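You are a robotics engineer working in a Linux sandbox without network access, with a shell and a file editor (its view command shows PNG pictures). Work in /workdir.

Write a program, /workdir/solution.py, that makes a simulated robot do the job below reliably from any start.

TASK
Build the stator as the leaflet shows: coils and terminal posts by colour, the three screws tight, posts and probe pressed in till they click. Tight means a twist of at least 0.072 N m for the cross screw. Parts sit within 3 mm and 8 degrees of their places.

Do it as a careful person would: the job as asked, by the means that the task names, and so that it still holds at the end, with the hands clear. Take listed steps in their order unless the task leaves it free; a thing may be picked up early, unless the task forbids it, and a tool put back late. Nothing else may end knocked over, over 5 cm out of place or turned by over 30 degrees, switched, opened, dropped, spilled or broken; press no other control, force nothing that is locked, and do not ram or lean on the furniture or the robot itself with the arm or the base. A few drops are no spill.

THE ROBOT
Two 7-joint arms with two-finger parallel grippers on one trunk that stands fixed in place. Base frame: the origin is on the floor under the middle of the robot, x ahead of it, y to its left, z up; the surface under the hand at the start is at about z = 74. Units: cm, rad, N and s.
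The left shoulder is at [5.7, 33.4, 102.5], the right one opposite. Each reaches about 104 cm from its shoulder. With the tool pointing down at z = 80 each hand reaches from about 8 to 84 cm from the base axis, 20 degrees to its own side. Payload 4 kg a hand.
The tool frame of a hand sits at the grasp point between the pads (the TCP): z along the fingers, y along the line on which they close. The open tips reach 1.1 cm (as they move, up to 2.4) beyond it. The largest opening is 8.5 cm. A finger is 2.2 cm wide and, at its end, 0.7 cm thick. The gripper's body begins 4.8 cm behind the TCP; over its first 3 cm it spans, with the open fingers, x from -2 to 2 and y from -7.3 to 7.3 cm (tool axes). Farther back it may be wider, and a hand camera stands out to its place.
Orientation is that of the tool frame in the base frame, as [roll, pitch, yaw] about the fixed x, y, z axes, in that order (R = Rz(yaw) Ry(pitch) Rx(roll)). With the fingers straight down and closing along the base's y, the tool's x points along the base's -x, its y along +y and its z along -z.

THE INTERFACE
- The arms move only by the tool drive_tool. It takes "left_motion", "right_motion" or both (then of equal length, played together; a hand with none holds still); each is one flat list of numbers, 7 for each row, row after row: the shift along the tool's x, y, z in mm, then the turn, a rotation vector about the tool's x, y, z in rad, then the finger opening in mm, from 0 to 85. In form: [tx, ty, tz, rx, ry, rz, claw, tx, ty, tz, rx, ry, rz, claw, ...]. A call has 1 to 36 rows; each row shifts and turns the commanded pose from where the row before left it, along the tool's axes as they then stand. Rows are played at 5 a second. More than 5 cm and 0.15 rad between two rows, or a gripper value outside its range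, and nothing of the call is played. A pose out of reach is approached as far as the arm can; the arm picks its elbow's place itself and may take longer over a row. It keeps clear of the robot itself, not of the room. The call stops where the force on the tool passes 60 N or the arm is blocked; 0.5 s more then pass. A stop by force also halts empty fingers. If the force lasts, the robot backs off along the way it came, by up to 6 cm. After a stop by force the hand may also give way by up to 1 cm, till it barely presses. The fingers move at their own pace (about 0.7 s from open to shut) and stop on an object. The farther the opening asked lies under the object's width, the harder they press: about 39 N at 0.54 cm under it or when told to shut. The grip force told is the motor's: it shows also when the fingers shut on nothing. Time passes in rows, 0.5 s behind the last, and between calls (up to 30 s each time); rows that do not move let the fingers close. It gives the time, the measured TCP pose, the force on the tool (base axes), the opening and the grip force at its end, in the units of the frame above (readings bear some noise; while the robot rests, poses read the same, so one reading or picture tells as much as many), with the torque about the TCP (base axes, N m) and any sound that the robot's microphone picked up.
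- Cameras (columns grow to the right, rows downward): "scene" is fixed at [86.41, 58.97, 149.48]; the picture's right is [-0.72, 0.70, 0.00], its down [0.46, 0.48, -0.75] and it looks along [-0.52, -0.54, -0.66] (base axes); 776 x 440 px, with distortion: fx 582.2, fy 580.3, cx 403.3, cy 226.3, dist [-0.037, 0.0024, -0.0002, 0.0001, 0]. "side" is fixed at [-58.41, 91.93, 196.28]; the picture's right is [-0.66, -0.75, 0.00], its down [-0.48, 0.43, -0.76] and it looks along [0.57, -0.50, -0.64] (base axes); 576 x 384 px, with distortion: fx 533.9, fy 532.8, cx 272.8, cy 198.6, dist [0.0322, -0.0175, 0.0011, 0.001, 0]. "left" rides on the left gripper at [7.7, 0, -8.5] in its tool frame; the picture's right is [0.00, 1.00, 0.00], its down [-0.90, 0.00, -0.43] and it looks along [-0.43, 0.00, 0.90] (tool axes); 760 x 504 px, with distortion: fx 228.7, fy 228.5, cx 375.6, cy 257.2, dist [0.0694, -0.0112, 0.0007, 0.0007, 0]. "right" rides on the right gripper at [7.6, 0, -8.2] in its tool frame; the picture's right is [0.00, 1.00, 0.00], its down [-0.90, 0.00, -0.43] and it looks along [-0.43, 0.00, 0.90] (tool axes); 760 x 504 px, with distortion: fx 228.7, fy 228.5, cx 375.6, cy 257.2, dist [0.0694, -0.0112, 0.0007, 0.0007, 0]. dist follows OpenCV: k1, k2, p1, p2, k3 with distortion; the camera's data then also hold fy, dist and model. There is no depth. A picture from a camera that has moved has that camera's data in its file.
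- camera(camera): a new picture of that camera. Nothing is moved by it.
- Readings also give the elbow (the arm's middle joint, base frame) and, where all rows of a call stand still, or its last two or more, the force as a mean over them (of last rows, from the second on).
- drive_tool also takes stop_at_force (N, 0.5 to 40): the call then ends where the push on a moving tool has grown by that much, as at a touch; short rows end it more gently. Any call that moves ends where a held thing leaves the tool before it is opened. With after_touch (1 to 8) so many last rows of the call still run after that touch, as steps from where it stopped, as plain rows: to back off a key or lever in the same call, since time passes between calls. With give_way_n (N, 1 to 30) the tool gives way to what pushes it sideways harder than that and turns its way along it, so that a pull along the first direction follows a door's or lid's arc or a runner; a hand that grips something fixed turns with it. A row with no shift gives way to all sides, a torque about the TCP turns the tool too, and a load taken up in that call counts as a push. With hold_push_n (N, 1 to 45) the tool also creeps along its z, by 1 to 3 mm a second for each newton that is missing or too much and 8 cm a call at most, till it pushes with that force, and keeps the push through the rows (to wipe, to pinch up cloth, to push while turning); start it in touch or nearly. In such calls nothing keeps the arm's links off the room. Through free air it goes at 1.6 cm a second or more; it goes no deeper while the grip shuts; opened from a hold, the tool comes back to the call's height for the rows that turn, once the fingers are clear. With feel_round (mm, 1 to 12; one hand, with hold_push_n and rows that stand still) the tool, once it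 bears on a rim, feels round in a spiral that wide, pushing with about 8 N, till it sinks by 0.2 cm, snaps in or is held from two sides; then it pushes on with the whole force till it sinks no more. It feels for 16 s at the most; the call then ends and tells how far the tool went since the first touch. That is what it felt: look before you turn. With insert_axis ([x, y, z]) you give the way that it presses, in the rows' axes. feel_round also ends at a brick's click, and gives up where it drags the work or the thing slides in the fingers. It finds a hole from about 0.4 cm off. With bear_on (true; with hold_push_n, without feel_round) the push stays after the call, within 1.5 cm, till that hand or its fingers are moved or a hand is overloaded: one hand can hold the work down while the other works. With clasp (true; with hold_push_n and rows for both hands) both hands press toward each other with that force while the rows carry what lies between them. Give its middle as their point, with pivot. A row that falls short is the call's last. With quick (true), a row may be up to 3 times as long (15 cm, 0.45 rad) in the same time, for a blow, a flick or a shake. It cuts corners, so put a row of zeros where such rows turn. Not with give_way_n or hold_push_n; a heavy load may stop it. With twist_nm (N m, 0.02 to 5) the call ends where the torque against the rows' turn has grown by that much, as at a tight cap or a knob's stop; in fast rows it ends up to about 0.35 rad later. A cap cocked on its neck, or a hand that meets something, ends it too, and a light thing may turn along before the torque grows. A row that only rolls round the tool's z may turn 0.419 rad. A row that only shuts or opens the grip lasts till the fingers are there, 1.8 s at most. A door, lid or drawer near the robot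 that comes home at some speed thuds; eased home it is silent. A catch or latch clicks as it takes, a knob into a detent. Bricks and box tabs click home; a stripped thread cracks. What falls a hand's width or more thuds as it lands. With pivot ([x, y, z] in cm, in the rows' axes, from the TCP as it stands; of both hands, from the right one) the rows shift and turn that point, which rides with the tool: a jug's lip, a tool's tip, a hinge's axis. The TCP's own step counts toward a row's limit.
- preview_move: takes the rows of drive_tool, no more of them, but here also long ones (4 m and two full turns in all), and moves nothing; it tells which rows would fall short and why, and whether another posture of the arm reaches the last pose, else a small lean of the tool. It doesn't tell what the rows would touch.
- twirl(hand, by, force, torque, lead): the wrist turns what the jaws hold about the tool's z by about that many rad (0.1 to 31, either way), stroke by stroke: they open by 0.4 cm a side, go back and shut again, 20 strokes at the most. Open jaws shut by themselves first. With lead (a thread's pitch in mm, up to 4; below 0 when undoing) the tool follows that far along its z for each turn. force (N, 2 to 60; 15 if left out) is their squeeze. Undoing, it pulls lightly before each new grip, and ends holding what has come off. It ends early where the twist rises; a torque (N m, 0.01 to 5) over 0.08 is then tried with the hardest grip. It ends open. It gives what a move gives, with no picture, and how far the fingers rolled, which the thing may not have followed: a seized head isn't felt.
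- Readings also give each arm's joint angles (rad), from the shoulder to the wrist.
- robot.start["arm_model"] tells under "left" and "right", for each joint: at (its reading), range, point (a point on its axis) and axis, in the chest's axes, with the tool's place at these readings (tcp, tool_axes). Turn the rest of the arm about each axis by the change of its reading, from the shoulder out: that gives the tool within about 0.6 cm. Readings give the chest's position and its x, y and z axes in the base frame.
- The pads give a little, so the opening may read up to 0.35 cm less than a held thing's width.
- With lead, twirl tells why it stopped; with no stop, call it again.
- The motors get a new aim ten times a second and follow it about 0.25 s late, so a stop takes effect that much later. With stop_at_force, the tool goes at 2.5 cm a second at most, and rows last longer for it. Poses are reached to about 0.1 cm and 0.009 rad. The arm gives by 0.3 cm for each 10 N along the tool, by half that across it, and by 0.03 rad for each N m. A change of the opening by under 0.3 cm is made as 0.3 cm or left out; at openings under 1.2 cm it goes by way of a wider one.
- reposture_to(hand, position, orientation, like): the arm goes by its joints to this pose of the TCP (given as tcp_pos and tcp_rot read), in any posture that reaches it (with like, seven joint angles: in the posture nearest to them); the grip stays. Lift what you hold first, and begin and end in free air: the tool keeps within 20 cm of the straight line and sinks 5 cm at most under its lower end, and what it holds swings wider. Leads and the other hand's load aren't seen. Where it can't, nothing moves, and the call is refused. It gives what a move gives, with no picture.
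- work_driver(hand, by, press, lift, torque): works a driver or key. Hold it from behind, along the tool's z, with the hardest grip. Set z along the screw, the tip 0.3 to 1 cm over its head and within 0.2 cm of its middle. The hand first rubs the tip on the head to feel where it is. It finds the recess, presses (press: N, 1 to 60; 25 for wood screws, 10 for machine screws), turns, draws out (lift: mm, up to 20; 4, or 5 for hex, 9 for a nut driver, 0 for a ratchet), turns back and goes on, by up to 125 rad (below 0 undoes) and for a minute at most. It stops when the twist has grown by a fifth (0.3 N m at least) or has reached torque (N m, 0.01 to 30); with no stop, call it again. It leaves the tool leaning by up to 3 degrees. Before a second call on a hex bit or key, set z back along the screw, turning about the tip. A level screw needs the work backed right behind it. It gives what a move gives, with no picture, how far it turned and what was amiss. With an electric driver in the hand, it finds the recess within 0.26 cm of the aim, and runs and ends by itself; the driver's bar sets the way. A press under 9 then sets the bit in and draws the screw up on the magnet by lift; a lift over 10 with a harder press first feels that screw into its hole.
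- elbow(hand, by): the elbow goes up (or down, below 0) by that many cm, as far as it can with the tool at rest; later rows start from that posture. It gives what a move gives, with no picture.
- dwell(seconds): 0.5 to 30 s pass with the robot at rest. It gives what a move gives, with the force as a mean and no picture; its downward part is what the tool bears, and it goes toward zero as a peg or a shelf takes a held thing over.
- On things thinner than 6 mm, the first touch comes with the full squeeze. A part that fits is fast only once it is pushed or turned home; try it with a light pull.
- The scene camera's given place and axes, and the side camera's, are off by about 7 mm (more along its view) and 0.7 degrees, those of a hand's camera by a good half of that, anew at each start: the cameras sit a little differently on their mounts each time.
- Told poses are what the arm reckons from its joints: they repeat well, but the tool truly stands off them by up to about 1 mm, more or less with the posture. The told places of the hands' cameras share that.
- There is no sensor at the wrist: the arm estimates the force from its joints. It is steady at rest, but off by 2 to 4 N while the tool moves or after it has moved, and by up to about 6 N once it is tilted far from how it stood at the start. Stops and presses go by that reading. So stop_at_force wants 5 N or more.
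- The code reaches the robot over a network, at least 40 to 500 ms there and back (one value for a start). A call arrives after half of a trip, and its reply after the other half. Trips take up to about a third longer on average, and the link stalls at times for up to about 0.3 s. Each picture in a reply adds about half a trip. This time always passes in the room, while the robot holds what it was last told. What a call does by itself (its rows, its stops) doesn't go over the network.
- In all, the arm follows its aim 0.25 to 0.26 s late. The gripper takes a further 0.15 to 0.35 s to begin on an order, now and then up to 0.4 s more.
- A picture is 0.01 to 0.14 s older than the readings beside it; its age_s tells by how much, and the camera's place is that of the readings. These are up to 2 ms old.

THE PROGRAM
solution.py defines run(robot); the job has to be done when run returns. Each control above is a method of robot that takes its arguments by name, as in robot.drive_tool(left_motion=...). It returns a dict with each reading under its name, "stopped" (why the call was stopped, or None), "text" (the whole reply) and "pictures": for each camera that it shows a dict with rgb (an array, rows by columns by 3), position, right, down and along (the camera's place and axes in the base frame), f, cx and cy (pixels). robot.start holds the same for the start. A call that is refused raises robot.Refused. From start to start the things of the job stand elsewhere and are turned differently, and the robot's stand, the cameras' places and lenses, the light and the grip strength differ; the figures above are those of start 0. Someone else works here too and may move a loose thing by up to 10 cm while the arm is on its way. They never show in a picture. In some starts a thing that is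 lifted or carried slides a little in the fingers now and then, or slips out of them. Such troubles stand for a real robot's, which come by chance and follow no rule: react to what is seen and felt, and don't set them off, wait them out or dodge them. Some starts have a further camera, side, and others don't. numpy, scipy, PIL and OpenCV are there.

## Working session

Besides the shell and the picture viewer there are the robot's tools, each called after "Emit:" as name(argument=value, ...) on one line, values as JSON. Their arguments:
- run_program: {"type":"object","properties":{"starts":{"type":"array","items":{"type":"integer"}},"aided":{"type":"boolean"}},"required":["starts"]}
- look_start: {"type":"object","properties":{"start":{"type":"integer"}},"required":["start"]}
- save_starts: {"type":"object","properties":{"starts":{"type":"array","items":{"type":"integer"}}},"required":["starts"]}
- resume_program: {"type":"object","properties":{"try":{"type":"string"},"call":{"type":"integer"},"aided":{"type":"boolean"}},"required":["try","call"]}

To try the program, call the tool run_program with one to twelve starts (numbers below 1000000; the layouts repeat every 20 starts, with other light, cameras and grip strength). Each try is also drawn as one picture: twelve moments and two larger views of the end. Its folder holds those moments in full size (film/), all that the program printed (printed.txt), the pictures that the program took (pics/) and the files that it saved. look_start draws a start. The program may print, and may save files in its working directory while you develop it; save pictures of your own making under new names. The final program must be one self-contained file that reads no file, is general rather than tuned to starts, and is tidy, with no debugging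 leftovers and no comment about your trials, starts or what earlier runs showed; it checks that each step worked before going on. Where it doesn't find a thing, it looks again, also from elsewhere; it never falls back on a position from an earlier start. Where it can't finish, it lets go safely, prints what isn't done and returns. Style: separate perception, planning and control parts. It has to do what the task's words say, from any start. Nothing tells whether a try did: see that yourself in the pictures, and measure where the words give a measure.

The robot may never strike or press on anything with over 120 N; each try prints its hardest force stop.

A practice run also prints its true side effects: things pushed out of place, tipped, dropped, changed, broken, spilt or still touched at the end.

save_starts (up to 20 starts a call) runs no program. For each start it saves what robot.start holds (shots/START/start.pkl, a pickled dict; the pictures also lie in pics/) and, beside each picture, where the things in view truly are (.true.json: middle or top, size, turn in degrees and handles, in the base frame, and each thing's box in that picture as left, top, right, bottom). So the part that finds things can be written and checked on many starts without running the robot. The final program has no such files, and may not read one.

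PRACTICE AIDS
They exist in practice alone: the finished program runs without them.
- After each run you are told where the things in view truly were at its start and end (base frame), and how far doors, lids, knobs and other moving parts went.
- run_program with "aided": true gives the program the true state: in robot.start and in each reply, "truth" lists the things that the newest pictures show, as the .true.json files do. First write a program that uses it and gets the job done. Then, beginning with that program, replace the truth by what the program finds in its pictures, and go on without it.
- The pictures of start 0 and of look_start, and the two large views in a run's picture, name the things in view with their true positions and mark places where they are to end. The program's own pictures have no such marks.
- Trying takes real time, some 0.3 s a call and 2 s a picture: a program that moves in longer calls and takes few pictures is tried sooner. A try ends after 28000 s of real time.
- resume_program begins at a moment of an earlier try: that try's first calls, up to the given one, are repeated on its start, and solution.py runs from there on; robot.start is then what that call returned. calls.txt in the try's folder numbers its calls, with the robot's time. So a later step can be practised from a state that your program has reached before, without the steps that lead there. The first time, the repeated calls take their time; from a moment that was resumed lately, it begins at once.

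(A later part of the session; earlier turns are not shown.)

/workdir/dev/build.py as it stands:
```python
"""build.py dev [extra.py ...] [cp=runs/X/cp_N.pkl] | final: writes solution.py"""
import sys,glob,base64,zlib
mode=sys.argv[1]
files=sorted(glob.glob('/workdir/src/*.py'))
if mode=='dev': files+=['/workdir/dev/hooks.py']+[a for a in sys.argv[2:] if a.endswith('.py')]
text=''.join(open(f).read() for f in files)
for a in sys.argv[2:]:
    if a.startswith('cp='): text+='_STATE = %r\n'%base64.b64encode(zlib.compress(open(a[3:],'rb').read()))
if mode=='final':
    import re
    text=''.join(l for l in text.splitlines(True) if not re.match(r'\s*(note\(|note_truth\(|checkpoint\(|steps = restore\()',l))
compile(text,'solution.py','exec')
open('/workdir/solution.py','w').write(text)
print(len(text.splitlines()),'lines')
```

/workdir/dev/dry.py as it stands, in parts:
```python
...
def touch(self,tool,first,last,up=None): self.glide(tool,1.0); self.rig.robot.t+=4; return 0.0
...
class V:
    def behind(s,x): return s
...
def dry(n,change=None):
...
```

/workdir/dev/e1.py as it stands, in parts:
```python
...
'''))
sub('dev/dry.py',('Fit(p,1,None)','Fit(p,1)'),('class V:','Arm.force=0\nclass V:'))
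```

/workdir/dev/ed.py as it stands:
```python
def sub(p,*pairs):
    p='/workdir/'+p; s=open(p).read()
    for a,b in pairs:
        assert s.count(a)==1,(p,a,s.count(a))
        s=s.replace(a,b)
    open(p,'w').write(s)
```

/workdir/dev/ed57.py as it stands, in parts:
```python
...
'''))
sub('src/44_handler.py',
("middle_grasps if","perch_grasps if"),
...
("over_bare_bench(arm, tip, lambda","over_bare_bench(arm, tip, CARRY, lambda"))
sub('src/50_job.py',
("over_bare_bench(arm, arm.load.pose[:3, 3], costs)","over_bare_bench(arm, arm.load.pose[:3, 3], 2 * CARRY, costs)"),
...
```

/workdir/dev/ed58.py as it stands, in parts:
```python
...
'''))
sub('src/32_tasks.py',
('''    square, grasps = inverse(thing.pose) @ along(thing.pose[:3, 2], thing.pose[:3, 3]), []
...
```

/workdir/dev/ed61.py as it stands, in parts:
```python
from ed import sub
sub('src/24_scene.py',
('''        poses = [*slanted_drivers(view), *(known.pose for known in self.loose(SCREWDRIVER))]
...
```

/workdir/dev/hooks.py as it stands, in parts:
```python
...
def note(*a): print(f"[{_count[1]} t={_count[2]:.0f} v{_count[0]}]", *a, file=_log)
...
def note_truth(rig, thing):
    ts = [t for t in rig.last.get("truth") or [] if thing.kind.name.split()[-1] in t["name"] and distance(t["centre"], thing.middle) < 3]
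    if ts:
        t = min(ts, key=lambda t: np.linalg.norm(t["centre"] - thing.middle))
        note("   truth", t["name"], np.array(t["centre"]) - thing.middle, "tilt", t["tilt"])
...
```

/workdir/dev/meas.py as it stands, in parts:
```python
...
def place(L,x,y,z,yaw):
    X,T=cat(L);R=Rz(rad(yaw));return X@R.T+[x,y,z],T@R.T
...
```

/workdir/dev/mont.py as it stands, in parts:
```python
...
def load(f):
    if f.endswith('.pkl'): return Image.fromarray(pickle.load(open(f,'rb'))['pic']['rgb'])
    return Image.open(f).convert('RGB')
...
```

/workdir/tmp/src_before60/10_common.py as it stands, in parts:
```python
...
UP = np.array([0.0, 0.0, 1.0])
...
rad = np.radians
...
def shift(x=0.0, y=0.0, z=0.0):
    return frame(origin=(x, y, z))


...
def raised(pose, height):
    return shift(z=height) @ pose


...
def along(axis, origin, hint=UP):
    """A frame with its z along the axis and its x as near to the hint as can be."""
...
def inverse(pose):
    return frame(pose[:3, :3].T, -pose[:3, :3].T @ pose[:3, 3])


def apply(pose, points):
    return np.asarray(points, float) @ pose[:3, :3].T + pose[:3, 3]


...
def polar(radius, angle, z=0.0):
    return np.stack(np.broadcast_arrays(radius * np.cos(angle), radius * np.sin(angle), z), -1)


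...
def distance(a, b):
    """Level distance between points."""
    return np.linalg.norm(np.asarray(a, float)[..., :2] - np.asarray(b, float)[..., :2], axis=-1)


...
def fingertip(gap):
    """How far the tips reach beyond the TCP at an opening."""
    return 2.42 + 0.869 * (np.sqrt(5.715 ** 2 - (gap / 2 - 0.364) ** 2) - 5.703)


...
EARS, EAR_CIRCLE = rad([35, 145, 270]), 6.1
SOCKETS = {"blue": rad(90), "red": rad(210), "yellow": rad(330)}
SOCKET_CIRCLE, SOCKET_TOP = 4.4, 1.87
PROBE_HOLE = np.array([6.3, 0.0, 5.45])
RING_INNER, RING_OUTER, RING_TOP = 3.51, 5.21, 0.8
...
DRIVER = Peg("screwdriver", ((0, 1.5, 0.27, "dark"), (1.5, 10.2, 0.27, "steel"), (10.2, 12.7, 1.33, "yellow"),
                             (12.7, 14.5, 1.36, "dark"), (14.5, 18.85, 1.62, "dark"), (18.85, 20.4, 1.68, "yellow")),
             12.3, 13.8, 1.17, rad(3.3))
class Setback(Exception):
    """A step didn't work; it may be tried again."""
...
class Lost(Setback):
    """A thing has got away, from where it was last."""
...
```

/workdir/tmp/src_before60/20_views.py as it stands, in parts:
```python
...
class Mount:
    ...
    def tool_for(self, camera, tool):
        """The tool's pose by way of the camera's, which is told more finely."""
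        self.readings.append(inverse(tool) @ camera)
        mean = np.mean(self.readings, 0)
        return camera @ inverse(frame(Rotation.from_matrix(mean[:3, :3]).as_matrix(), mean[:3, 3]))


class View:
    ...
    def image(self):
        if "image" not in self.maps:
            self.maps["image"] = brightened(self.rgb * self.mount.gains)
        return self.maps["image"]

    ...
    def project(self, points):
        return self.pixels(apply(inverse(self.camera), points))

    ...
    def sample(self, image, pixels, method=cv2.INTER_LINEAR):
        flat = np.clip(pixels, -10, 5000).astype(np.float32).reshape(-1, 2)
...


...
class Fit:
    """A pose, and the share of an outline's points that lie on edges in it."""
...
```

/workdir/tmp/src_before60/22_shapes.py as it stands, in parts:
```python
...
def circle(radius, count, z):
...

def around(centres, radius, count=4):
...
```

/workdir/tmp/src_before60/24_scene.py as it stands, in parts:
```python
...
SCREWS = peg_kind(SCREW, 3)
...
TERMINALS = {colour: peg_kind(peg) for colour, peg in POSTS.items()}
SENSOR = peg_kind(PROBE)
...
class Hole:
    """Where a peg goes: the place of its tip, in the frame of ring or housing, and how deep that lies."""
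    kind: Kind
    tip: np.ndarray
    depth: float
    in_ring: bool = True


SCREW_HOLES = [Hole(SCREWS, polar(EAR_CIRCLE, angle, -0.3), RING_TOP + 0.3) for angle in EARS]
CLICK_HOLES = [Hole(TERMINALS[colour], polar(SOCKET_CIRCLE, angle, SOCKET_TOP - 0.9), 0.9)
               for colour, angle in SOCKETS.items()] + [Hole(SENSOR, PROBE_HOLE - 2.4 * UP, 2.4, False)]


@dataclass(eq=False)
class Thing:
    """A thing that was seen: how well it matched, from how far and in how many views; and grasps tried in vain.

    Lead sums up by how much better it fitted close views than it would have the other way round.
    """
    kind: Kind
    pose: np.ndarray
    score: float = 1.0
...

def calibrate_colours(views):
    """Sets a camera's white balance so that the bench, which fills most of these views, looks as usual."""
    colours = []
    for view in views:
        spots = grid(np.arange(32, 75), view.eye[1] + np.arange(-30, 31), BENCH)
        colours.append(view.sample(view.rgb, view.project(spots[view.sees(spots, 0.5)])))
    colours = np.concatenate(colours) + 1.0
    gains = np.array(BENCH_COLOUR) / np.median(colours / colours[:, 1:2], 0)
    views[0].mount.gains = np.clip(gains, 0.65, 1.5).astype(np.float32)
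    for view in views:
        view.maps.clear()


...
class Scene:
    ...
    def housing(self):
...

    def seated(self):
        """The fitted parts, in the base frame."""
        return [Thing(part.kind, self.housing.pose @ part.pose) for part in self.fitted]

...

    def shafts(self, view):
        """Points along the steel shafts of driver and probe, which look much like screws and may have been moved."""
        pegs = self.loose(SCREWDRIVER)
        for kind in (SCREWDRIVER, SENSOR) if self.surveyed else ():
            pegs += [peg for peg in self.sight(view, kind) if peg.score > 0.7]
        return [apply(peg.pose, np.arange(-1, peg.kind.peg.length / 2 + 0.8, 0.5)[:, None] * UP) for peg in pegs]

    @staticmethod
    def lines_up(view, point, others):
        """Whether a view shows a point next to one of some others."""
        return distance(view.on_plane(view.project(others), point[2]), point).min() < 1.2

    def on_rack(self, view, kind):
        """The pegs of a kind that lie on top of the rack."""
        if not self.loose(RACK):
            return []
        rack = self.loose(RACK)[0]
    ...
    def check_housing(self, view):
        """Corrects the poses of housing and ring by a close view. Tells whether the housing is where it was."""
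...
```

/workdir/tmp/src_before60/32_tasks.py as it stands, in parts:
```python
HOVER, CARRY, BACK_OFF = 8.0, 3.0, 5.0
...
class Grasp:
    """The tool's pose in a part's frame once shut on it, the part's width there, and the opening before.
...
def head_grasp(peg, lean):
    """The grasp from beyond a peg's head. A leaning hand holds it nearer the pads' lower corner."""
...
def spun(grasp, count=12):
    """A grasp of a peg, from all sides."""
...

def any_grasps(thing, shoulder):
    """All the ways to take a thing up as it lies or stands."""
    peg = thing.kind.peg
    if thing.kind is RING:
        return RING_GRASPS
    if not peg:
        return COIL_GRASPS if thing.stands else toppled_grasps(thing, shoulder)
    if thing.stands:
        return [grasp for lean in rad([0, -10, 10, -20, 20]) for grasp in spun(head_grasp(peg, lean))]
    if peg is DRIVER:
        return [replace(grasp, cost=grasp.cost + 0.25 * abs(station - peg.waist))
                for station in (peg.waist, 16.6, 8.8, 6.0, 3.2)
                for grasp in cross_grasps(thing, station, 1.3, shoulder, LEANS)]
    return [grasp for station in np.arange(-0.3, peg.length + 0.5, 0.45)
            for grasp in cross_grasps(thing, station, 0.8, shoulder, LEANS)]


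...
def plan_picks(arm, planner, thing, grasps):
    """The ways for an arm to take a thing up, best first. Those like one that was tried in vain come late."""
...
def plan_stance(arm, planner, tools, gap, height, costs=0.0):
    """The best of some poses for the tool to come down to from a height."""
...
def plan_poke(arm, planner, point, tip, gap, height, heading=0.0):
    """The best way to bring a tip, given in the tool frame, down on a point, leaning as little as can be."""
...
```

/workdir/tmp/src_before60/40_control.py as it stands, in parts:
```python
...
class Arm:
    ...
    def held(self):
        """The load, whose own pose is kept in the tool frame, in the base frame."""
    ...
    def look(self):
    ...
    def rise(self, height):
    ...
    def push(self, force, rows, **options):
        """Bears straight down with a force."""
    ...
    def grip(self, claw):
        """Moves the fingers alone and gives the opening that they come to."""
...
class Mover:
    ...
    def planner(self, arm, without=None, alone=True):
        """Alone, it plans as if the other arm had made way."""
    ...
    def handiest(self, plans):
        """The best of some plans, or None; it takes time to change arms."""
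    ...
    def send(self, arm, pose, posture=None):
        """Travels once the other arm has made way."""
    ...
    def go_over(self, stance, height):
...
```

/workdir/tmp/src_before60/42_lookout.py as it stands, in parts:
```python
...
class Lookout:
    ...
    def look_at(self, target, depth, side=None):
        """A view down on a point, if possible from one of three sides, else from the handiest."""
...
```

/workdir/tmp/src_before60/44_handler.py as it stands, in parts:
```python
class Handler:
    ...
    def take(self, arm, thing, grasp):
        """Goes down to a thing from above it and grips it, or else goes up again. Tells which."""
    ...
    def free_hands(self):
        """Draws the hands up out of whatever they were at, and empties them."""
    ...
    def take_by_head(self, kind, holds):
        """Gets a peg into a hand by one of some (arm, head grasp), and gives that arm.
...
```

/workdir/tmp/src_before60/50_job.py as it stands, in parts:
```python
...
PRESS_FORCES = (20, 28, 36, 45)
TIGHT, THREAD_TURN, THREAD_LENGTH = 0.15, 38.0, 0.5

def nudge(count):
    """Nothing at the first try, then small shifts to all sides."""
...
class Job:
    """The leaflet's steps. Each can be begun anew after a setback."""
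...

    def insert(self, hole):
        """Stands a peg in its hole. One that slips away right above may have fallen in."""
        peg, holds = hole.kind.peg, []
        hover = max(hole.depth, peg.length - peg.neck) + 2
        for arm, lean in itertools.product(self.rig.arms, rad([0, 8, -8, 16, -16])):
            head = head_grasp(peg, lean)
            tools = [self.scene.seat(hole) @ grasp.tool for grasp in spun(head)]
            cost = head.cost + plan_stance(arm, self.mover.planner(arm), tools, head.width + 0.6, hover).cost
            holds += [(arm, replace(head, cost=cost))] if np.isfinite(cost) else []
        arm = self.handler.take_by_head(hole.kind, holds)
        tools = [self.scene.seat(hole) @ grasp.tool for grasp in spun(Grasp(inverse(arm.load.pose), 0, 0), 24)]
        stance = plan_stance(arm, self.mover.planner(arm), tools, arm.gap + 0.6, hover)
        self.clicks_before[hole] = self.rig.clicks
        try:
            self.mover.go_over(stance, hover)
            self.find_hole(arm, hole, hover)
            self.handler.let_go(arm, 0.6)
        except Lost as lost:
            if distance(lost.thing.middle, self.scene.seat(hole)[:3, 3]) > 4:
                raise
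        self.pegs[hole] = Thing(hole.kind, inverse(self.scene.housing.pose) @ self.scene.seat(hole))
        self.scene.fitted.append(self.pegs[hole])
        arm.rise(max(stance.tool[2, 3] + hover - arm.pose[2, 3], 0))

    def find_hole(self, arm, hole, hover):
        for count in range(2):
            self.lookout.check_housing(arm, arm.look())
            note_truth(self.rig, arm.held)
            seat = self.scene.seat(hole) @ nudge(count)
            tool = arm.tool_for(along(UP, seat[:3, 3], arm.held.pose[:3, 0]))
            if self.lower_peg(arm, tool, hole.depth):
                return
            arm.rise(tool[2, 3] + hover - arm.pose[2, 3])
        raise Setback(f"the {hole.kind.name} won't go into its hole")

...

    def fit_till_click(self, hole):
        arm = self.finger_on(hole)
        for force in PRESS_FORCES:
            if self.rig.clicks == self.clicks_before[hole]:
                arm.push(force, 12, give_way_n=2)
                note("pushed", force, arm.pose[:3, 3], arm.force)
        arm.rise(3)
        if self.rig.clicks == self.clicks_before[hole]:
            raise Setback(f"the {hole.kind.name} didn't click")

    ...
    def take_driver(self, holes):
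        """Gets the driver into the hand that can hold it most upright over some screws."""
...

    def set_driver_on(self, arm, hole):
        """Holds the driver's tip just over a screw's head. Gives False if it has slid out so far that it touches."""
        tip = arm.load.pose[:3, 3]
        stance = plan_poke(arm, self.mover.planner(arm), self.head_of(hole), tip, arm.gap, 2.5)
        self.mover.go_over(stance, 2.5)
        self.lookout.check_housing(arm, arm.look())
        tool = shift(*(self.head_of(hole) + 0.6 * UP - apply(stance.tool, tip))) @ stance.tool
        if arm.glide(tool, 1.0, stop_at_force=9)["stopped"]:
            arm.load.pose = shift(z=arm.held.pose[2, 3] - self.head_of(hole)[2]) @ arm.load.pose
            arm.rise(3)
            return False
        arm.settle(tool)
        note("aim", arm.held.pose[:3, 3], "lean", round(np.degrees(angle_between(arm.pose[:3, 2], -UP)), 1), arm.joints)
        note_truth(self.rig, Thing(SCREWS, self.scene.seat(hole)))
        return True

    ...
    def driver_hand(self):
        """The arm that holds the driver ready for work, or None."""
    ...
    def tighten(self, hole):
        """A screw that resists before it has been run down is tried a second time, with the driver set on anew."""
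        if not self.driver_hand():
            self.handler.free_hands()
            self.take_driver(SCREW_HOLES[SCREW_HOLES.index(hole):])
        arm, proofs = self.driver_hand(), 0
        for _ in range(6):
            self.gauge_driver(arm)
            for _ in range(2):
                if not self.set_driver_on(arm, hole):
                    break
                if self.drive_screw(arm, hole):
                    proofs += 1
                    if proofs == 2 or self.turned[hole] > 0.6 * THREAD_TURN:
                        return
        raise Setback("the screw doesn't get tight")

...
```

```bash
cd /workdir/dev; python - <<'E'
from ed import sub
sub('src/24_scene.py',
('''    """Where a peg goes: the place of its tip, in the frame of ring or housing, and how deep that lies."""
    kind: Kind
    tip: np.ndarray
    depth: float
    in_ring: bool = True


SCREW_HOLES = [Hole(SCREWS, polar(EAR_CIRCLE, angle, -0.3), RING_TOP + 0.3) for angle in EARS]
CLICK_HOLES = [Hole(TERMINALS[colour], polar(SOCKET_CIRCLE, angle, SOCKET_TOP - 0.9), 0.9)
               for colour, angle in SOCKETS.items()] + [Hole(SENSOR, PROBE_HOLE - 2.4 * UP, 2.4, False)]
''','''    """Where a peg goes: the place of its tip, in the frame of ring or housing, and how deep that lies.

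    A peg may be let go once it stands less than proud over that place.
    """
    kind: Kind
    tip: np.ndarray
    depth: float
    proud: float
    in_ring: bool = True

    @property
    def hover(self):
        """The height over its place at which a peg, and the fingers on it, are clear of the hole."""
        return max(self.depth, self.kind.peg.length - self.kind.peg.neck) + 2


SCREW_HOLES = [Hole(SCREWS, polar(EAR_CIRCLE, angle, -0.3), RING_TOP + 0.3, 0.5) for angle in EARS]
CLICK_HOLES = [Hole(TERMINALS[colour], polar(SOCKET_CIRCLE, angle, SOCKET_TOP - 0.9), 0.9, 0.75)
               for colour, angle in SOCKETS.items()] + [Hole(SENSOR, PROBE_HOLE - 2.4 * UP, 2.4, 2.25, False)]
'''),
('''def calibrate_colours(views):''','''def gapes(view, mouth):
    """Whether a screw's hole shows black in the ring's ear, with no bright head over it."""
    grey = view.image.min(2)
    hole, head, ear = (view.sample(grey, view.project(mouth + spots))
                       for spots in (around([0 * UP, *circle(0.12, 4, 0)], 0.06), circle(0.33, 16, 0.45),
                                     circle(0.58, 16, 0)))
    usual = np.percentile(ear, 40)
    return hole.min() < 0.7 * usual and np.percentile(head, 85) < 1.35 * usual


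def calibrate_colours(views):'''),
('''    def seated(self):
''','''    def mouth(self, hole):
        return apply(self.seat(hole), hole.depth * UP)

    def seated(self):
'''))
s=open('../src/50_job.py').read()
a=s.index('    def insert(self, hole):'); b=s.index('    def fit_till_click(self, hole):')
new='''    def take_peg(self, hole):
        """Gets a peg into a hand that can bring it to its hole."""
        holds = []
        for arm, lean in itertools.product(self.rig.arms, rad([0, 8, -8, 16, -16])):
            head = head_grasp(hole.kind.peg, lean)
            tools = [self.scene.seat(hole) @ grasp.tool for grasp in spun(head)]
            cost = head.cost + plan_stance(arm, self.mover.planner(arm), tools, head.width + 0.6, hole.hover).cost
            holds += [(arm, replace(head, cost=cost))] if np.isfinite(cost) else []
        return self.handler.take_by_head(hole.kind, holds)

    def insert(self, arm, hole):
        """Stands a held peg in its hole. One that slips away right above may have fallen in."""
        tools = [self.scene.seat(hole) @ grasp.tool for grasp in spun(Grasp(inverse(arm.load.pose), 0, 0), 24)]
        stance = plan_stance(arm, self.mover.planner(arm), tools, arm.gap + 0.6, hole.hover)
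        self.clicks_before[hole] = self.rig.clicks
        try:
            self.mover.go_over(stance, hole.hover)
            self.find_hole(arm, hole)
            self.handler.let_go(arm, 0.6)
        except Lost as lost:
            if distance(lost.thing.middle, self.scene.seat(hole)[:3, 3]) > 4:
                raise
        self.pegs[hole] = Thing(hole.kind, inverse(self.scene.housing.pose) @ self.scene.seat(hole))
        self.scene.fitted.append(self.pegs[hole])
        arm.rise(max(stance.tool[2, 3] + hole.hover - arm.pose[2, 3], 0))

    def forget(self, hole):
        """Notes that a hole is empty again, and gives the peg as it stood there."""
        self.scene.fitted.remove(self.pegs.pop(hole))
        self.turned[hole] = 0
        return Thing(hole.kind, self.scene.seat(hole))

    def find_hole(self, arm, hole):
        for count in range(2):
            self.lookout.check_housing(arm, arm.look())
            note_truth(self.rig, arm.held)
            seat = self.scene.seat(hole) @ nudge(count)
            tool = arm.tool_for(along(UP, seat[:3, 3], arm.held.pose[:3, 0]))
            if self.lower_peg(arm, tool, hole):
                return
            arm.rise(tool[2, 3] + hole.hover - arm.pose[2, 3])
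        raise Setback(f"the {hole.kind.name} won't go into its hole")

    @staticmethod
    def lower_peg(arm, tool, hole):
        """Feels it into its hole, and tells whether it comes to bear deep in there."""
        height = arm.touch(tool, hole.depth + 0.6, -0.8)
        note("inserted", (arm.pose - tool)[:3, 3], arm.force)
        if height < -0.7:
            return False
        hemmed_in = "held from two sides" in (arm.push(8, 3, feel_round=4)["stopped"] or "")
        note("felt", (arm.pose - tool)[:3, 3], arm.force)
        highest, play = (hole.proud, 0.65) if hemmed_in else (min(hole.proud, hole.depth / 2), 0.35)
        return -0.7 < arm.pose[2, 3] - tool[2, 3] < highest and distance(arm.pose[:3, 3], tool[:3, 3]) < play

    def finger_on(self, hole):
        """Sets shut fingertips on the head of a peg, which is first put into its hole. Gives the arm and the height."""
        if hole not in self.pegs:
            self.insert(self.take_peg(hole), hole)
        top, proud = apply(self.scene.seat(hole), hole.kind.peg.length * UP), 0.15
        stance = self.mover.handiest(plan_poke(arm, self.mover.planner(arm), top + proud * UP, fingertip(0) * UP, 0,
                                               hole.depth + 2) for arm in self.rig.arms)
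        self.mover.go_over(stance, hole.depth + 2)
        stance.arm.grip(0)
        height = stance.arm.touch(stance.tool, hole.depth + 0.3, -0.9) + proud
        note("head at", hole.kind.name, round(height, 2), stance.arm.force, round(stance.cost, 2))
        if height < -0.55:
            raise Lost(self.forget(hole))
        return stance.arm, height

    def fit_screw(self, hole):
        """A screw that stands so high that the driver would knock it off is drawn out and felt in anew."""
        for tries_left in (2, 1, 0):
            arm, height = self.finger_on(hole)
            arm.rise(3)
            if height < SCREW_SLACK or not tries_left:
                return
            arm = self.handler.take_again(self.pegs[hole], height)
            if arm:
                self.forget(hole)
                arm.rise(hole.hover)
                self.insert(arm, hole)

'''
s=s[:a]+new+s[b:]
open('../src/50_job.py','w').write(s)
sub('src/50_job.py',
('''        arm = self.finger_on(hole)
        for force''','''        arm, _ = self.finger_on(hole)
        for force'''),
('TIGHT, THREAD_TURN, THREAD_LENGTH = 0.15, 38.0, 0.5','TIGHT, THREAD_TURN, THREAD_LENGTH, SCREW_SLACK = 0.15, 38.0, 0.5, 0.4'),
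('''        self.lookout.check_housing(arm, arm.look())
        tool = shift(*(self.head_of''','''        self.check_screw(arm, hole)
        tool = shift(*(self.head_of'''),
('''    def set_driver_on(self, arm, hole):''','''    def check_screw(self, arm, hole):
        """Sees where a screw is, and that it hasn't left its hole. In doubt an empty hand takes a closer look."""
        view = arm.look()
        self.lookout.check_housing(arm, view)
        mouth = self.scene.mouth(hole)
        if gapes(view, mouth):
            self.handler.free_hands()
            if gapes(self.lookout.look_at(mouth, 9), mouth):
                raise Lost(self.forget(hole))
            raise Setback("the screw was hard to see")

    def set_driver_on(self, arm, hole):'''),
('''        if not self.driver_hand():
            self.handler.free_hands()
            self.take_driver(''','''        if not self.driver_hand():
            self.handler.free_hands()
            if hole not in self.pegs:
                self.fit_screw(hole)
            self.take_driver('''))
sub('src/44_handler.py',
('''    @staticmethod
    def let_go(arm, play):''','''    def take_again(self, fitted, height):
        """Grips the head of a fitted peg that stands at a height over its place. Gives the arm, or None."""
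        peg = Thing(fitted.kind, raised(self.scene.housing.pose @ fitted.pose, height))
        plan = self.mover.handiest(pick for arm in self.rig.arms for pick in plan_picks(
            arm, self.mover.planner(arm, self.scene.housing), peg, head_grasps(peg.kind.peg)))
        if not plan:
            return None
        plan.arm.grip(plan.grasp.opening)
        self.mover.send(plan.arm, raised(peg.pose @ plan.grasp.tool, HOVER), plan.first)
        return plan.arm if self.take(plan.arm, peg, plan.grasp) else None

    @staticmethod
    def let_go(arm, play):'''))
sub('src/32_tasks.py',
('''def any_grasps(thing, shoulder):''','''def head_grasps(peg):
    return [grasp for lean in rad([0, -10, 10, -20, 20]) for grasp in spun(head_grasp(peg, lean))]


def any_grasps(thing, shoulder):'''),
('''        return [grasp for lean in rad([0, -10, 10, -20, 20]) for grasp in spun(head_grasp(peg, lean))]
    if peg is DRIVER''','''        return head_grasps(peg)
    if peg is DRIVER'''))
E
cat exp/e22.py | head -50; cat dry.py | head -120
```

```text
_rng = []
def _topple(job, flag):
    if flag: return job.put_back_driver()
    flag.append(1)
    if not _rng: _rng.append(np.random.default_rng(int(job.rig.robot.start["pictures"]["left"]["f"] * 1000)))
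    rng, sc = _rng[0], job.scene
    arm = job.take_driver(SCREW_HOLES)
    tip = arm.load.pose[:3, 3]
    spots = sc.free_spots(2.5)
    for _ in range(40):
        target = sc.housing.middle if rng.random() < 0.75 else sc.loose(RACK)[0].middle
        d = distance(spots, target)
        ok = spots[(d > 7) & (d < 20) & (sc.inland(spots) > 12)]
        if not len(ok): continue
        spot = ok[rng.integers(len(ok))] + 0.8 * UP
        aim = target + np.r_[rng.uniform(-3, 3, 2), 0]
        tools = [leaned(upright(*spot, yaw) @ frame(DOWN) @ shift(*-tip), spot, aim, 0.3) for yaw in np.arange(12) * np.pi / 6]
        stance = plan_stance(arm, job.mover.planner(arm), tools, 7.0, 8)
        if np.isfinite(stance.cost): break
    job.mover.go_over(stance, 8)
    arm.glide(stance.tool, 1.5, stop_at_force=9)
    note("TEST DROP", spot, target)
    thing, arm.load = arm.held, None
    arm.drive([arm.pose] * 4, 7.0)
    arm.rise(8)
    raise Lost(thing)
def _steps(self):
    return [("finding the parts", self.lookout.survey), ("ring", self.fit_ring)] + [(f"topple {k}", partial(_topple, self, [])) for k in range(3)]
Job.steps = _steps
PATIENCE = 500.0
"""Kinematic dry run of the whole job on surveyed layouts (no pictures, no physics): dry.py layouts..."""
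from fake import *
import lib
LOG=[]
def _note(*a):
    if a[0] in ('pick','SETBACK','put down','aim','SETBACK in recovery'): LOG.append(a)
lib.note=_note; lib.note_truth=lambda *a:None
class Kin(FakeRobot):
    def __init__(s,n):
        super().__init__(n); s.t=0
    def bind(s,rig): s.rig=rig; s.state={a.name:[a.pose.copy(),a.joints.copy(),a.gap] for a in rig.arms}
    def reply(s,**k):
        r=dict(stopped=None,text='',**k)
        for n,(p,q,g) in s.state.items():
            with warnings.catch_warnings():
                warnings.simplefilter('ignore'); e=Rotation.from_matrix(p[:3,:3]).as_euler('xyz')
            r.update({n+'_tcp_pos':p[:3,3],n+'_tcp_rot':e,n+'_joint angles':q,n+'_ft_force':[0,0,0],n+'_finger_gap':g})
        return r
    def drive_tool(s,left_motion=None,right_motion=None,**o):
        n='left' if left_motion else 'right'; st=s.state[n]; arm=getattr(s.rig,n)
        for row in np.reshape(left_motion or right_motion,(-1,7)):
            assert np.linalg.norm(row[:3])<=50 and np.linalg.norm(row[3:6])<=.15
            st[0]=st[0]@shift(*row[:3]/10)@turn(*row[3:6]); q,ok=arm.kinematics.solve(st[0],st[1],8); st[1]=q[0]; s.t+=.2
            if not ok[0]: LOG.append(('SHORT',n,st[0][:3,3].round()))
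        if not arm.load: st[2]=row[6]/10
        s.t+=.7
        if 'give_way_n' in o: s.rig.clicks+=1
        return s.reply()
    def reposture_to(s,hand,position,orientation,like):
        st=s.state[hand]; s.t+=1.1+2.8*np.abs(st[1]-like).max(); st[0]=frame(Rotation.from_euler('xyz',orientation).as_matrix(),position); st[1]=np.array(like); return s.reply()
    def work_driver(s,**k): s.t+=80; r=s.reply(turned=20); r['stopped']='twist'; return r
def close_on(self,g): w=g.width; self.claw=max(w-.8,0); self.gap=self.rig.robot.state[self.name][2]=w; return True
def touch(self,tool,first,last,up=None): self.glide(tool,1.0); self.rig.robot.t+=4; return 0.0
Arm.close_on=close_on; Arm.touch=touch
Arm.force=0
class V:
    def behind(s,x): return s
Arm.look=lambda s:V()
Lookout.confirm=lambda s,v,t:True; Lookout.check_load=lambda s,a,v:None; lib.Job.lower_peg=staticmethod(lambda a,t,d:(a.glide(t),True)[1]); Lookout.check_housing=lambda s,a,v:None; Lookout.check_seat=lambda s,*a:None; Lookout.review_housing=lambda s:None
def follow(s,t): s.scene.things.append(Thing(t.kind,upright(*t.middle[:2],74,1.0)@t.kind.rest))
Lookout.find_head=Lookout.find; Lookout.follow=follow; Lookout.search=lambda *a:None
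lib.bit_in_view=lambda v,p:Fit(p,1)
def dry(n,change=None):
    LOG.clear(); t=time.time(); r=Kin(n); job=Job(r); r.bind(job.rig); scene_of(n,job.scene)
    if change: change(job.scene)
    for a in job.rig.arms: a.grip(2.0); job.mover.park(a)
    steps=job.steps()[1:]; lib.TRIES=2
    while steps and job.attempt(*steps[0]): steps.pop(0)
    out=[]
    for a in LOG:
        if a[0]=='pick': out.append(a[1].replace(' coil','C').replace(' post','P').replace('screwdriver','DRV')[-4:].strip()+a[2][0].upper())
        elif a[0]=='put down': out.append('(down)')
        elif a[0]=='aim': out.append(f'<{a[3]:.0f}>')
        else: out.append(str(a))
    print(n,f'sim {r.t:.0f} cpu {time.time()-t:.0f}','LEFT '+steps[0][0] if steps else 'ok',' '.join(out)[:700],flush=True)
if __name__=='__main__':
    for n in sys.argv[1:]: dry(int(n))
```

```bash
cd /workdir/dev; python - <<'E'
from ed import sub
s=open('../src/44_handler.py').read()
a=s.index('    def take_again'); b=s.index('    @staticmethod\n    def let_go')
s=s[:a]+'''    def draw_out(self, peg):
        """Lifts a peg out of its hole by the head. Gives the arm, or None if the peg stays behind."""
        plan = self.mover.handiest(pick for arm in self.rig.arms
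                                   for pick in plan_picks(arm, self.mover.planner(arm), peg, head_grasps(peg.kind.peg)))
        if not plan:
            return None
        plan.arm.grip(plan.grasp.opening)
        self.mover.send(plan.arm, raised(peg.pose @ plan.grasp.tool, HOVER), plan.first)
        if self.take(plan.arm, peg, plan.grasp):
            with contextlib.suppress(Lost):
                plan.arm.rise(CARRY)
        return plan.arm if plan.arm.load else None

'''+s[b:]
open('../src/44_handler.py','w').write(s)
sub('src/50_job.py',
('''            arm = self.handler.take_again(self.pegs[hole], height)
            if arm:
                self.forget(hole)
                arm.rise(hole.hover)
                self.insert(arm, hole)
''','''            arm = self.handler.draw_out(Thing(SCREWS, raised(self.scene.seat(hole), height)))
            if arm:
                self.forget(hole)
                self.insert(arm, hole)
'''),
('''        if not self.driver_hand():
            self.handler.free_hands()
            if hole not in self.pegs:
                self.fit_screw(hole)
            self.take_driver(''','''        if hole not in self.pegs:
            self.handler.free_hands()
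            self.fit_screw(hole)
        if not self.driver_hand():
            self.handler.free_hands()
            self.take_driver('''))
sub('dev/dry.py',("lib.bit_in_view=lambda v,p:Fit(p,1)","lib.bit_in_view=lambda v,p:Fit(p,1); lib.gapes=lambda *a:False\nimport os\nif os.environ.get('SLACK'): lib.SCREW_SLACK=-1"))
E
cat > exp/e23.py <<'E'
SCREW_SLACK = -1.0
def _fake(job, hole):
    global SCREW_SLACK
    SCREW_SLACK = 0.4
    job.pegs[hole] = Thing(hole.kind, inverse(job.scene.housing.pose) @ job.scene.seat(hole))
    job.scene.fitted.append(job.pegs[hole])
_all_steps = Job.steps
def _steps(self):
    s = _all_steps(self)
    return s[:6] + [("fake screw 2", partial(_fake, self, SCREW_HOLES[1])), ("tightening screw 2", partial(self.tighten, SCREW_HOLES[1]))]
Job.steps = _steps
def _drive(self, arm, hole):
    note("WOULD DRIVE"); arm.rise(2); self.turned[hole] = 40
    return True
Job.drive_screw = _drive
E
(OMP_NUM_THREADS=1 timeout 560 python dry.py 6 12 &  SLACK=1 OMP_NUM_THREADS=1 timeout 560 python dry.py 16 3; wait) 2>&1 | tail
```

```text
6 sim 1287 cpu 55 ok redCL redCL lowCL lowCL lueCL lueCL ringL crewR crewR (down) crewR crewR DRVR <6> <6> <0> (down) luePR redPR lowPR robeR
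16 sim 1534 cpu 68 ok redCL redCR lowCR lowCL (down) lowCR lueCR lueCL ringL crewL crewR crewR DRVR (down) DRVL <6> <8> <0> (down) luePR redPR lowPR robeR DRVR (down)
12 sim 1223 cpu 54 ok redCL redCL lowCL lowCL lueCL lueCL ringL crewR crewR crewR DRVR <0> <0> <0> (down) luePR redPR lowPR robeR
3 sim 1434 cpu 65 ok redCR redCL lowCL lowCL lueCL lueCL ringL crewR crewR crewR DRVR <0> <0> <0> (down) luePR (down) luePR redPR lowPR (down) lowPR robeR
```

```bash
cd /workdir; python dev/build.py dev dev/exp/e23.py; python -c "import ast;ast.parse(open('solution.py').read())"
```

```text
3281 lines
```

Emit:
run_program(starts=[99,96,82,85], aided=true)

```text
start 99: the program ran to its end; ended at 1289 s after 595 calls; force stops 0; side effects: none; picture: runs/060_start99/film.png
truly, at the start (base frame, cm): stator housing middle [62.7, 6.9, 77.3], turned -101.0 degrees; red stator coil middle [43.9, 12.2, 77.1], turned -130.0 degrees; yellow stator coil middle [66.0, 23.2, 77.1], turned 44.0 degrees; blue stator coil middle [53.9, 28.6, 77.1], turned 21.0 degrees; red stator coil middle [55.8, 37.9, 77.1], turned -9.0 degrees; yellow stator coil middle [54.0, 18.9, 77.1], turned -105.0 degrees; blue stator coil middle [45.4, 27.6, 77.1], turned 109.0 degrees; connection ring middle [44.0, -17.3, 74.9], turned 69.0 degrees; cross screw middle [52.4, -4.5, 74.3], turned -5.0 degrees; cross screw middle [57.3, -12.2, 74.3], turned -172.0 degrees; cross screw middle [70.6, -11.7, 74.3], turned 72.0 degrees; red terminal post middle [76.0, -14.9, 74.7], turned 173.0 degrees; yellow terminal post middle [81.0, -22.2, 74.7], turned -74.0 degrees; blue terminal post middle [67.8, -20.0, 74.7], turned -87.0 degrees; temperature probe middle [68.3, -36.3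, 74.7], turned -51.0 degrees; cross screwdriver middle [45.4, -35.4, 75.5], turned 18.0 degrees
truly, at the end (base frame, cm): stator housing middle [60.6, 6.5, 77.3], turned -115.0 degrees; red stator coil middle [59.2, 3.6, 78.4], turned -116.0 degrees; yellow stator coil middle [58.7, 9.2, 78.4], turned 124.0 degrees; blue stator coil middle [63.8, 6.8, 78.4], turned 7.0 degrees; red stator coil middle [61.9, 9.3, 78.4], turned 65.0 degrees; yellow stator coil middle [62.4, 3.8, 78.4], turned -56.0 degrees; blue stator coil middle [57.3, 6.2, 78.4], turned -175.0 degrees; connection ring middle [59.7, 6.8, 81.5], turned -115.0 degrees; cross screw middle [65.9, 9.5, 81.2], turned -60.0 degrees; cross screw middle [46.1, 1.0, 75.0], turned -45.0 degrees; cross screw middle [61.6, 0.5, 81.2], turned -155.0 degrees; red terminal post middle [76.0, -14.9, 74.7], turned 173.0 degrees; yellow terminal post middle [81.0, -22.2, 74.7], turned -74.0 degrees; blue terminal post middle [67.8, -20.0, 74.7], turned -87.0 degrees; temperature probe middle [68.3, -36.3, 74.7], turned -51.0 degrees; cross screwdriver middle [55.7, 23.8, 74.8], turned -60.0 degrees
screw 1: a move was stopped: stopped in row 1 (left hand): the arm was blocked; the commanded pose is now the measured one
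screw 1: the housing has been moved
tightening screw 2: the screw has got away
The stator is built.

start 96: the program ran to its end; ended at 1338 s after 560 calls; force stops 0; side effects: none; picture: runs/060_start96/film.png
truly, at the start (base frame, cm): stator housing middle [67.6, -3.1, 77.3], turned -69.0 degrees; red stator coil middle [48.9, 2.6, 77.1], turned 75.0 degrees; yellow stator coil middle [50.0, 26.3, 77.1], turned -164.0 degrees; blue stator coil middle [58.9, 36.0, 77.1], turned 87.0 degrees; red stator coil middle [69.3, 32.6, 77.1], turned -166.0 degrees; yellow stator coil middle [58.5, 13.7, 77.1], turned 46.0 degrees; blue stator coil middle [43.4, 27.4, 77.1], turned -158.0 degrees; connection ring middle [47.7, -20.2, 74.9], turned 168.0 degrees; cross screw middle [53.8, -3.2, 74.3], turned -140.0 degrees; cross screw middle [60.4, -18.1, 74.3], turned -122.0 degrees; cross screw middle [63.0, -25.0, 74.3], turned 115.0 degrees; red terminal post middle [61.9, -32.8, 74.7], turned -160.0 degrees; yellow terminal post middle [57.5, -31.9, 74.7], turned -80.0 degrees; blue terminal post middle [76.8, -29.3, 74.7], turned -160.0 degrees; temperature probe middle [57.7, -25.5, 74.7], turned -180.0 degrees; cross screwdriver middle [50.4, -41.0, 75.5], turned -14.0 degrees
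truly, at the end (base frame, cm): stator housing middle [67.5, -3.3, 77.3], turned -70.0 degrees; red stator coil middle [68.6, -6.3, 78.4], turned -72.0 degrees; yellow stator coil middle [70.8, -3.8, 78.4], turned -10.0 degrees; blue stator coil middle [69.6, -0.8, 78.4], turned 49.0 degrees; red stator coil middle [66.4, -0.2, 78.4], turned 108.0 degrees; yellow stator coil middle [64.4, -2.7, 78.4], turned 170.0 degrees; blue stator coil middle [65.5, -5.8, 78.4], turned -132.0 degrees; connection ring middle [66.7, -3.6, 81.5], turned -70.0 degrees; cross screw middle [72.5, -6.8, 81.2], turned -173.0 degrees; cross screw middle [69.1, 2.6, 81.2], turned 8.0 degrees; cross screw middle [63.0, -25.0, 74.3], turned 115.0 degrees; red terminal post middle [61.9, -32.8, 74.7], turned -160.0 degrees; yellow terminal post middle [57.5, -31.9, 74.7], turned -80.0 degrees; blue terminal post middle [76.8, -29.3, 74.7], turned -160.0 degrees; temperature probe middle [57.7, -25.5, 74.7], turned -180.0 degrees
screw 1: the screw has got away
tightening screw 2: the screw has got away
tightening screw 2: the screw has got away
tightening screw 2: the screwdriver has got away
The stator is built.

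start 82: the program ran to its end; ended at 1101 s after 445 calls; force stops 0; side effects: none; picture: runs/060_start82/film.png
truly, at the start (base frame, cm): stator housing middle [58.1, 13.2, 77.3], turned 52.0 degrees; red stator coil middle [34.9, 8.4, 77.1], turned 18.0 degrees; yellow stator coil middle [55.1, 31.2, 77.1], turned 124.0 degrees; blue stator coil middle [33.1, 26.6, 77.1], turned -19.0 degrees; red stator coil middle [50.7, 39.2, 77.1], turned -38.0 degrees; yellow stator coil middle [43.4, 26.2, 77.1], turned 154.0 degrees; blue stator coil middle [32.5, 37.1, 77.1], turned -10.0 degrees; connection ring middle [43.0, -15.0, 74.9], turned 8.0 degrees; cross screw middle [63.8, 0.3, 74.3], turned 172.0 degrees; cross screw middle [52.7, -0.6, 74.3], turned 13.0 degrees; cross screw middle [67.6, -11.4, 74.3], turned 71.0 degrees; red terminal post middle [68.8, -16.9, 74.7], turned -3.0 degrees; yellow terminal post middle [52.9, -14.7, 74.7], turned 159.0 degrees; blue terminal post middle [62.9, -16.7, 74.7], turned 149.0 degrees; temperature probe middle [69.3, -27.8, 74.7], turned -88.0 degrees; lobe rotor middle [57.0, -78.0, 79.1], turned 0.0 degrees
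truly, at the end (base frame, cm): stator housing middle [57.6, 13.2, 77.3], turned 55.0 degrees; red stator coil middle [59.5, 15.8, 78.4], turned 55.0 degrees; yellow stator coil middle [56.2, 16.2, 78.4], turned 114.0 degrees; blue stator coil middle [60.8, 12.9, 78.4], turned -5.0 degrees; red stator coil middle [55.8, 10.5, 78.4], turned -125.0 degrees; yellow stator coil middle [59.0, 10.3, 78.4], turned -64.0 degrees; blue stator coil middle [54.4, 13.5, 78.4], turned 175.0 degrees; connection ring middle [58.4, 12.7, 81.5], turned 55.0 degrees; cross screw middle [51.9, 11.1, 81.2], turned -64.0 degrees; cross screw middle [52.7, -0.9, 74.3], turned 14.0 degrees; cross screw middle [57.6, 19.3, 81.2], turned -51.0 degrees; red terminal post middle [68.8, -16.9, 74.7], turned -3.0 degrees; yellow terminal post middle [52.9, -14.7, 74.7], turned 159.0 degrees; blue terminal post middle [62.9, -16.7, 74.7], turned 149.0 degrees; temperature probe middle [69.3, -27.8, 74.7], turned -88.0 degrees
tightening screw 2: the screw has got away
The stator is built.

start 85: the program ran to its end; ended at 1244 s after 581 calls; force stops 1, the hardest at 61 N; side effects: none; picture: runs/060_start85/film.png
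truly, at the start (base frame, cm): stator housing middle [56.9, 2.3, 77.3], turned 29.0 degrees; red stator coil middle [57.0, 19.0, 77.1], turned -44.0 degrees; yellow stator coil middle [49.6, 25.1, 77.1], turned -163.0 degrees; blue stator coil middle [48.6, 48.9, 77.1], turned -6.0 degrees; red stator coil middle [55.1, 31.8, 77.1], turned -13.0 degrees; yellow stator coil middle [74.1, 16.4, 77.1], turned 114.0 degrees; blue stator coil middle [51.0, 38.3, 77.1], turned 108.0 degrees; connection ring middle [52.5, -18.8, 74.9], turned 10.0 degrees; cross screw middle [70.1, 3.5, 74.3], turned -8.0 degrees; cross screw middle [70.8, -5.4, 74.3], turned 178.0 degrees; cross screw middle [81.4, -17.2, 74.4], turned 174.0 degrees; red terminal post middle [82.5, -21.8, 74.7], turned 19.0 degrees; yellow terminal post middle [74.5, -26.4, 74.7], turned 104.0 degrees; blue terminal post middle [62.5, -17.6, 74.7], turned 35.0 degrees; temperature probe middle [83.0, -32.3, 74.7], turned -19.0 degrees; cross screwdriver middle [52.2, -34.7, 75.5], turned 1.0 degrees
truly, at the end (base frame, cm): 
screw 1: the screw has got away
screw 1: the screw has got away
screw 1: a move was stopped: stopped in row 1 (left hand): the arm was blocked; the commanded pose is now the measured one
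screw 1: the screw has got away
screw 1: a move was stopped: stopped in row 1 (right hand): the arm was blocked; the commanded pose is now the measured one
screw 1: the screw won't go into its hole
screw 1: the screw won't go into its hole
screw 1: the screw won't go into its hole
Not done: screw 1, fake screw 2, tightening screw 2
```

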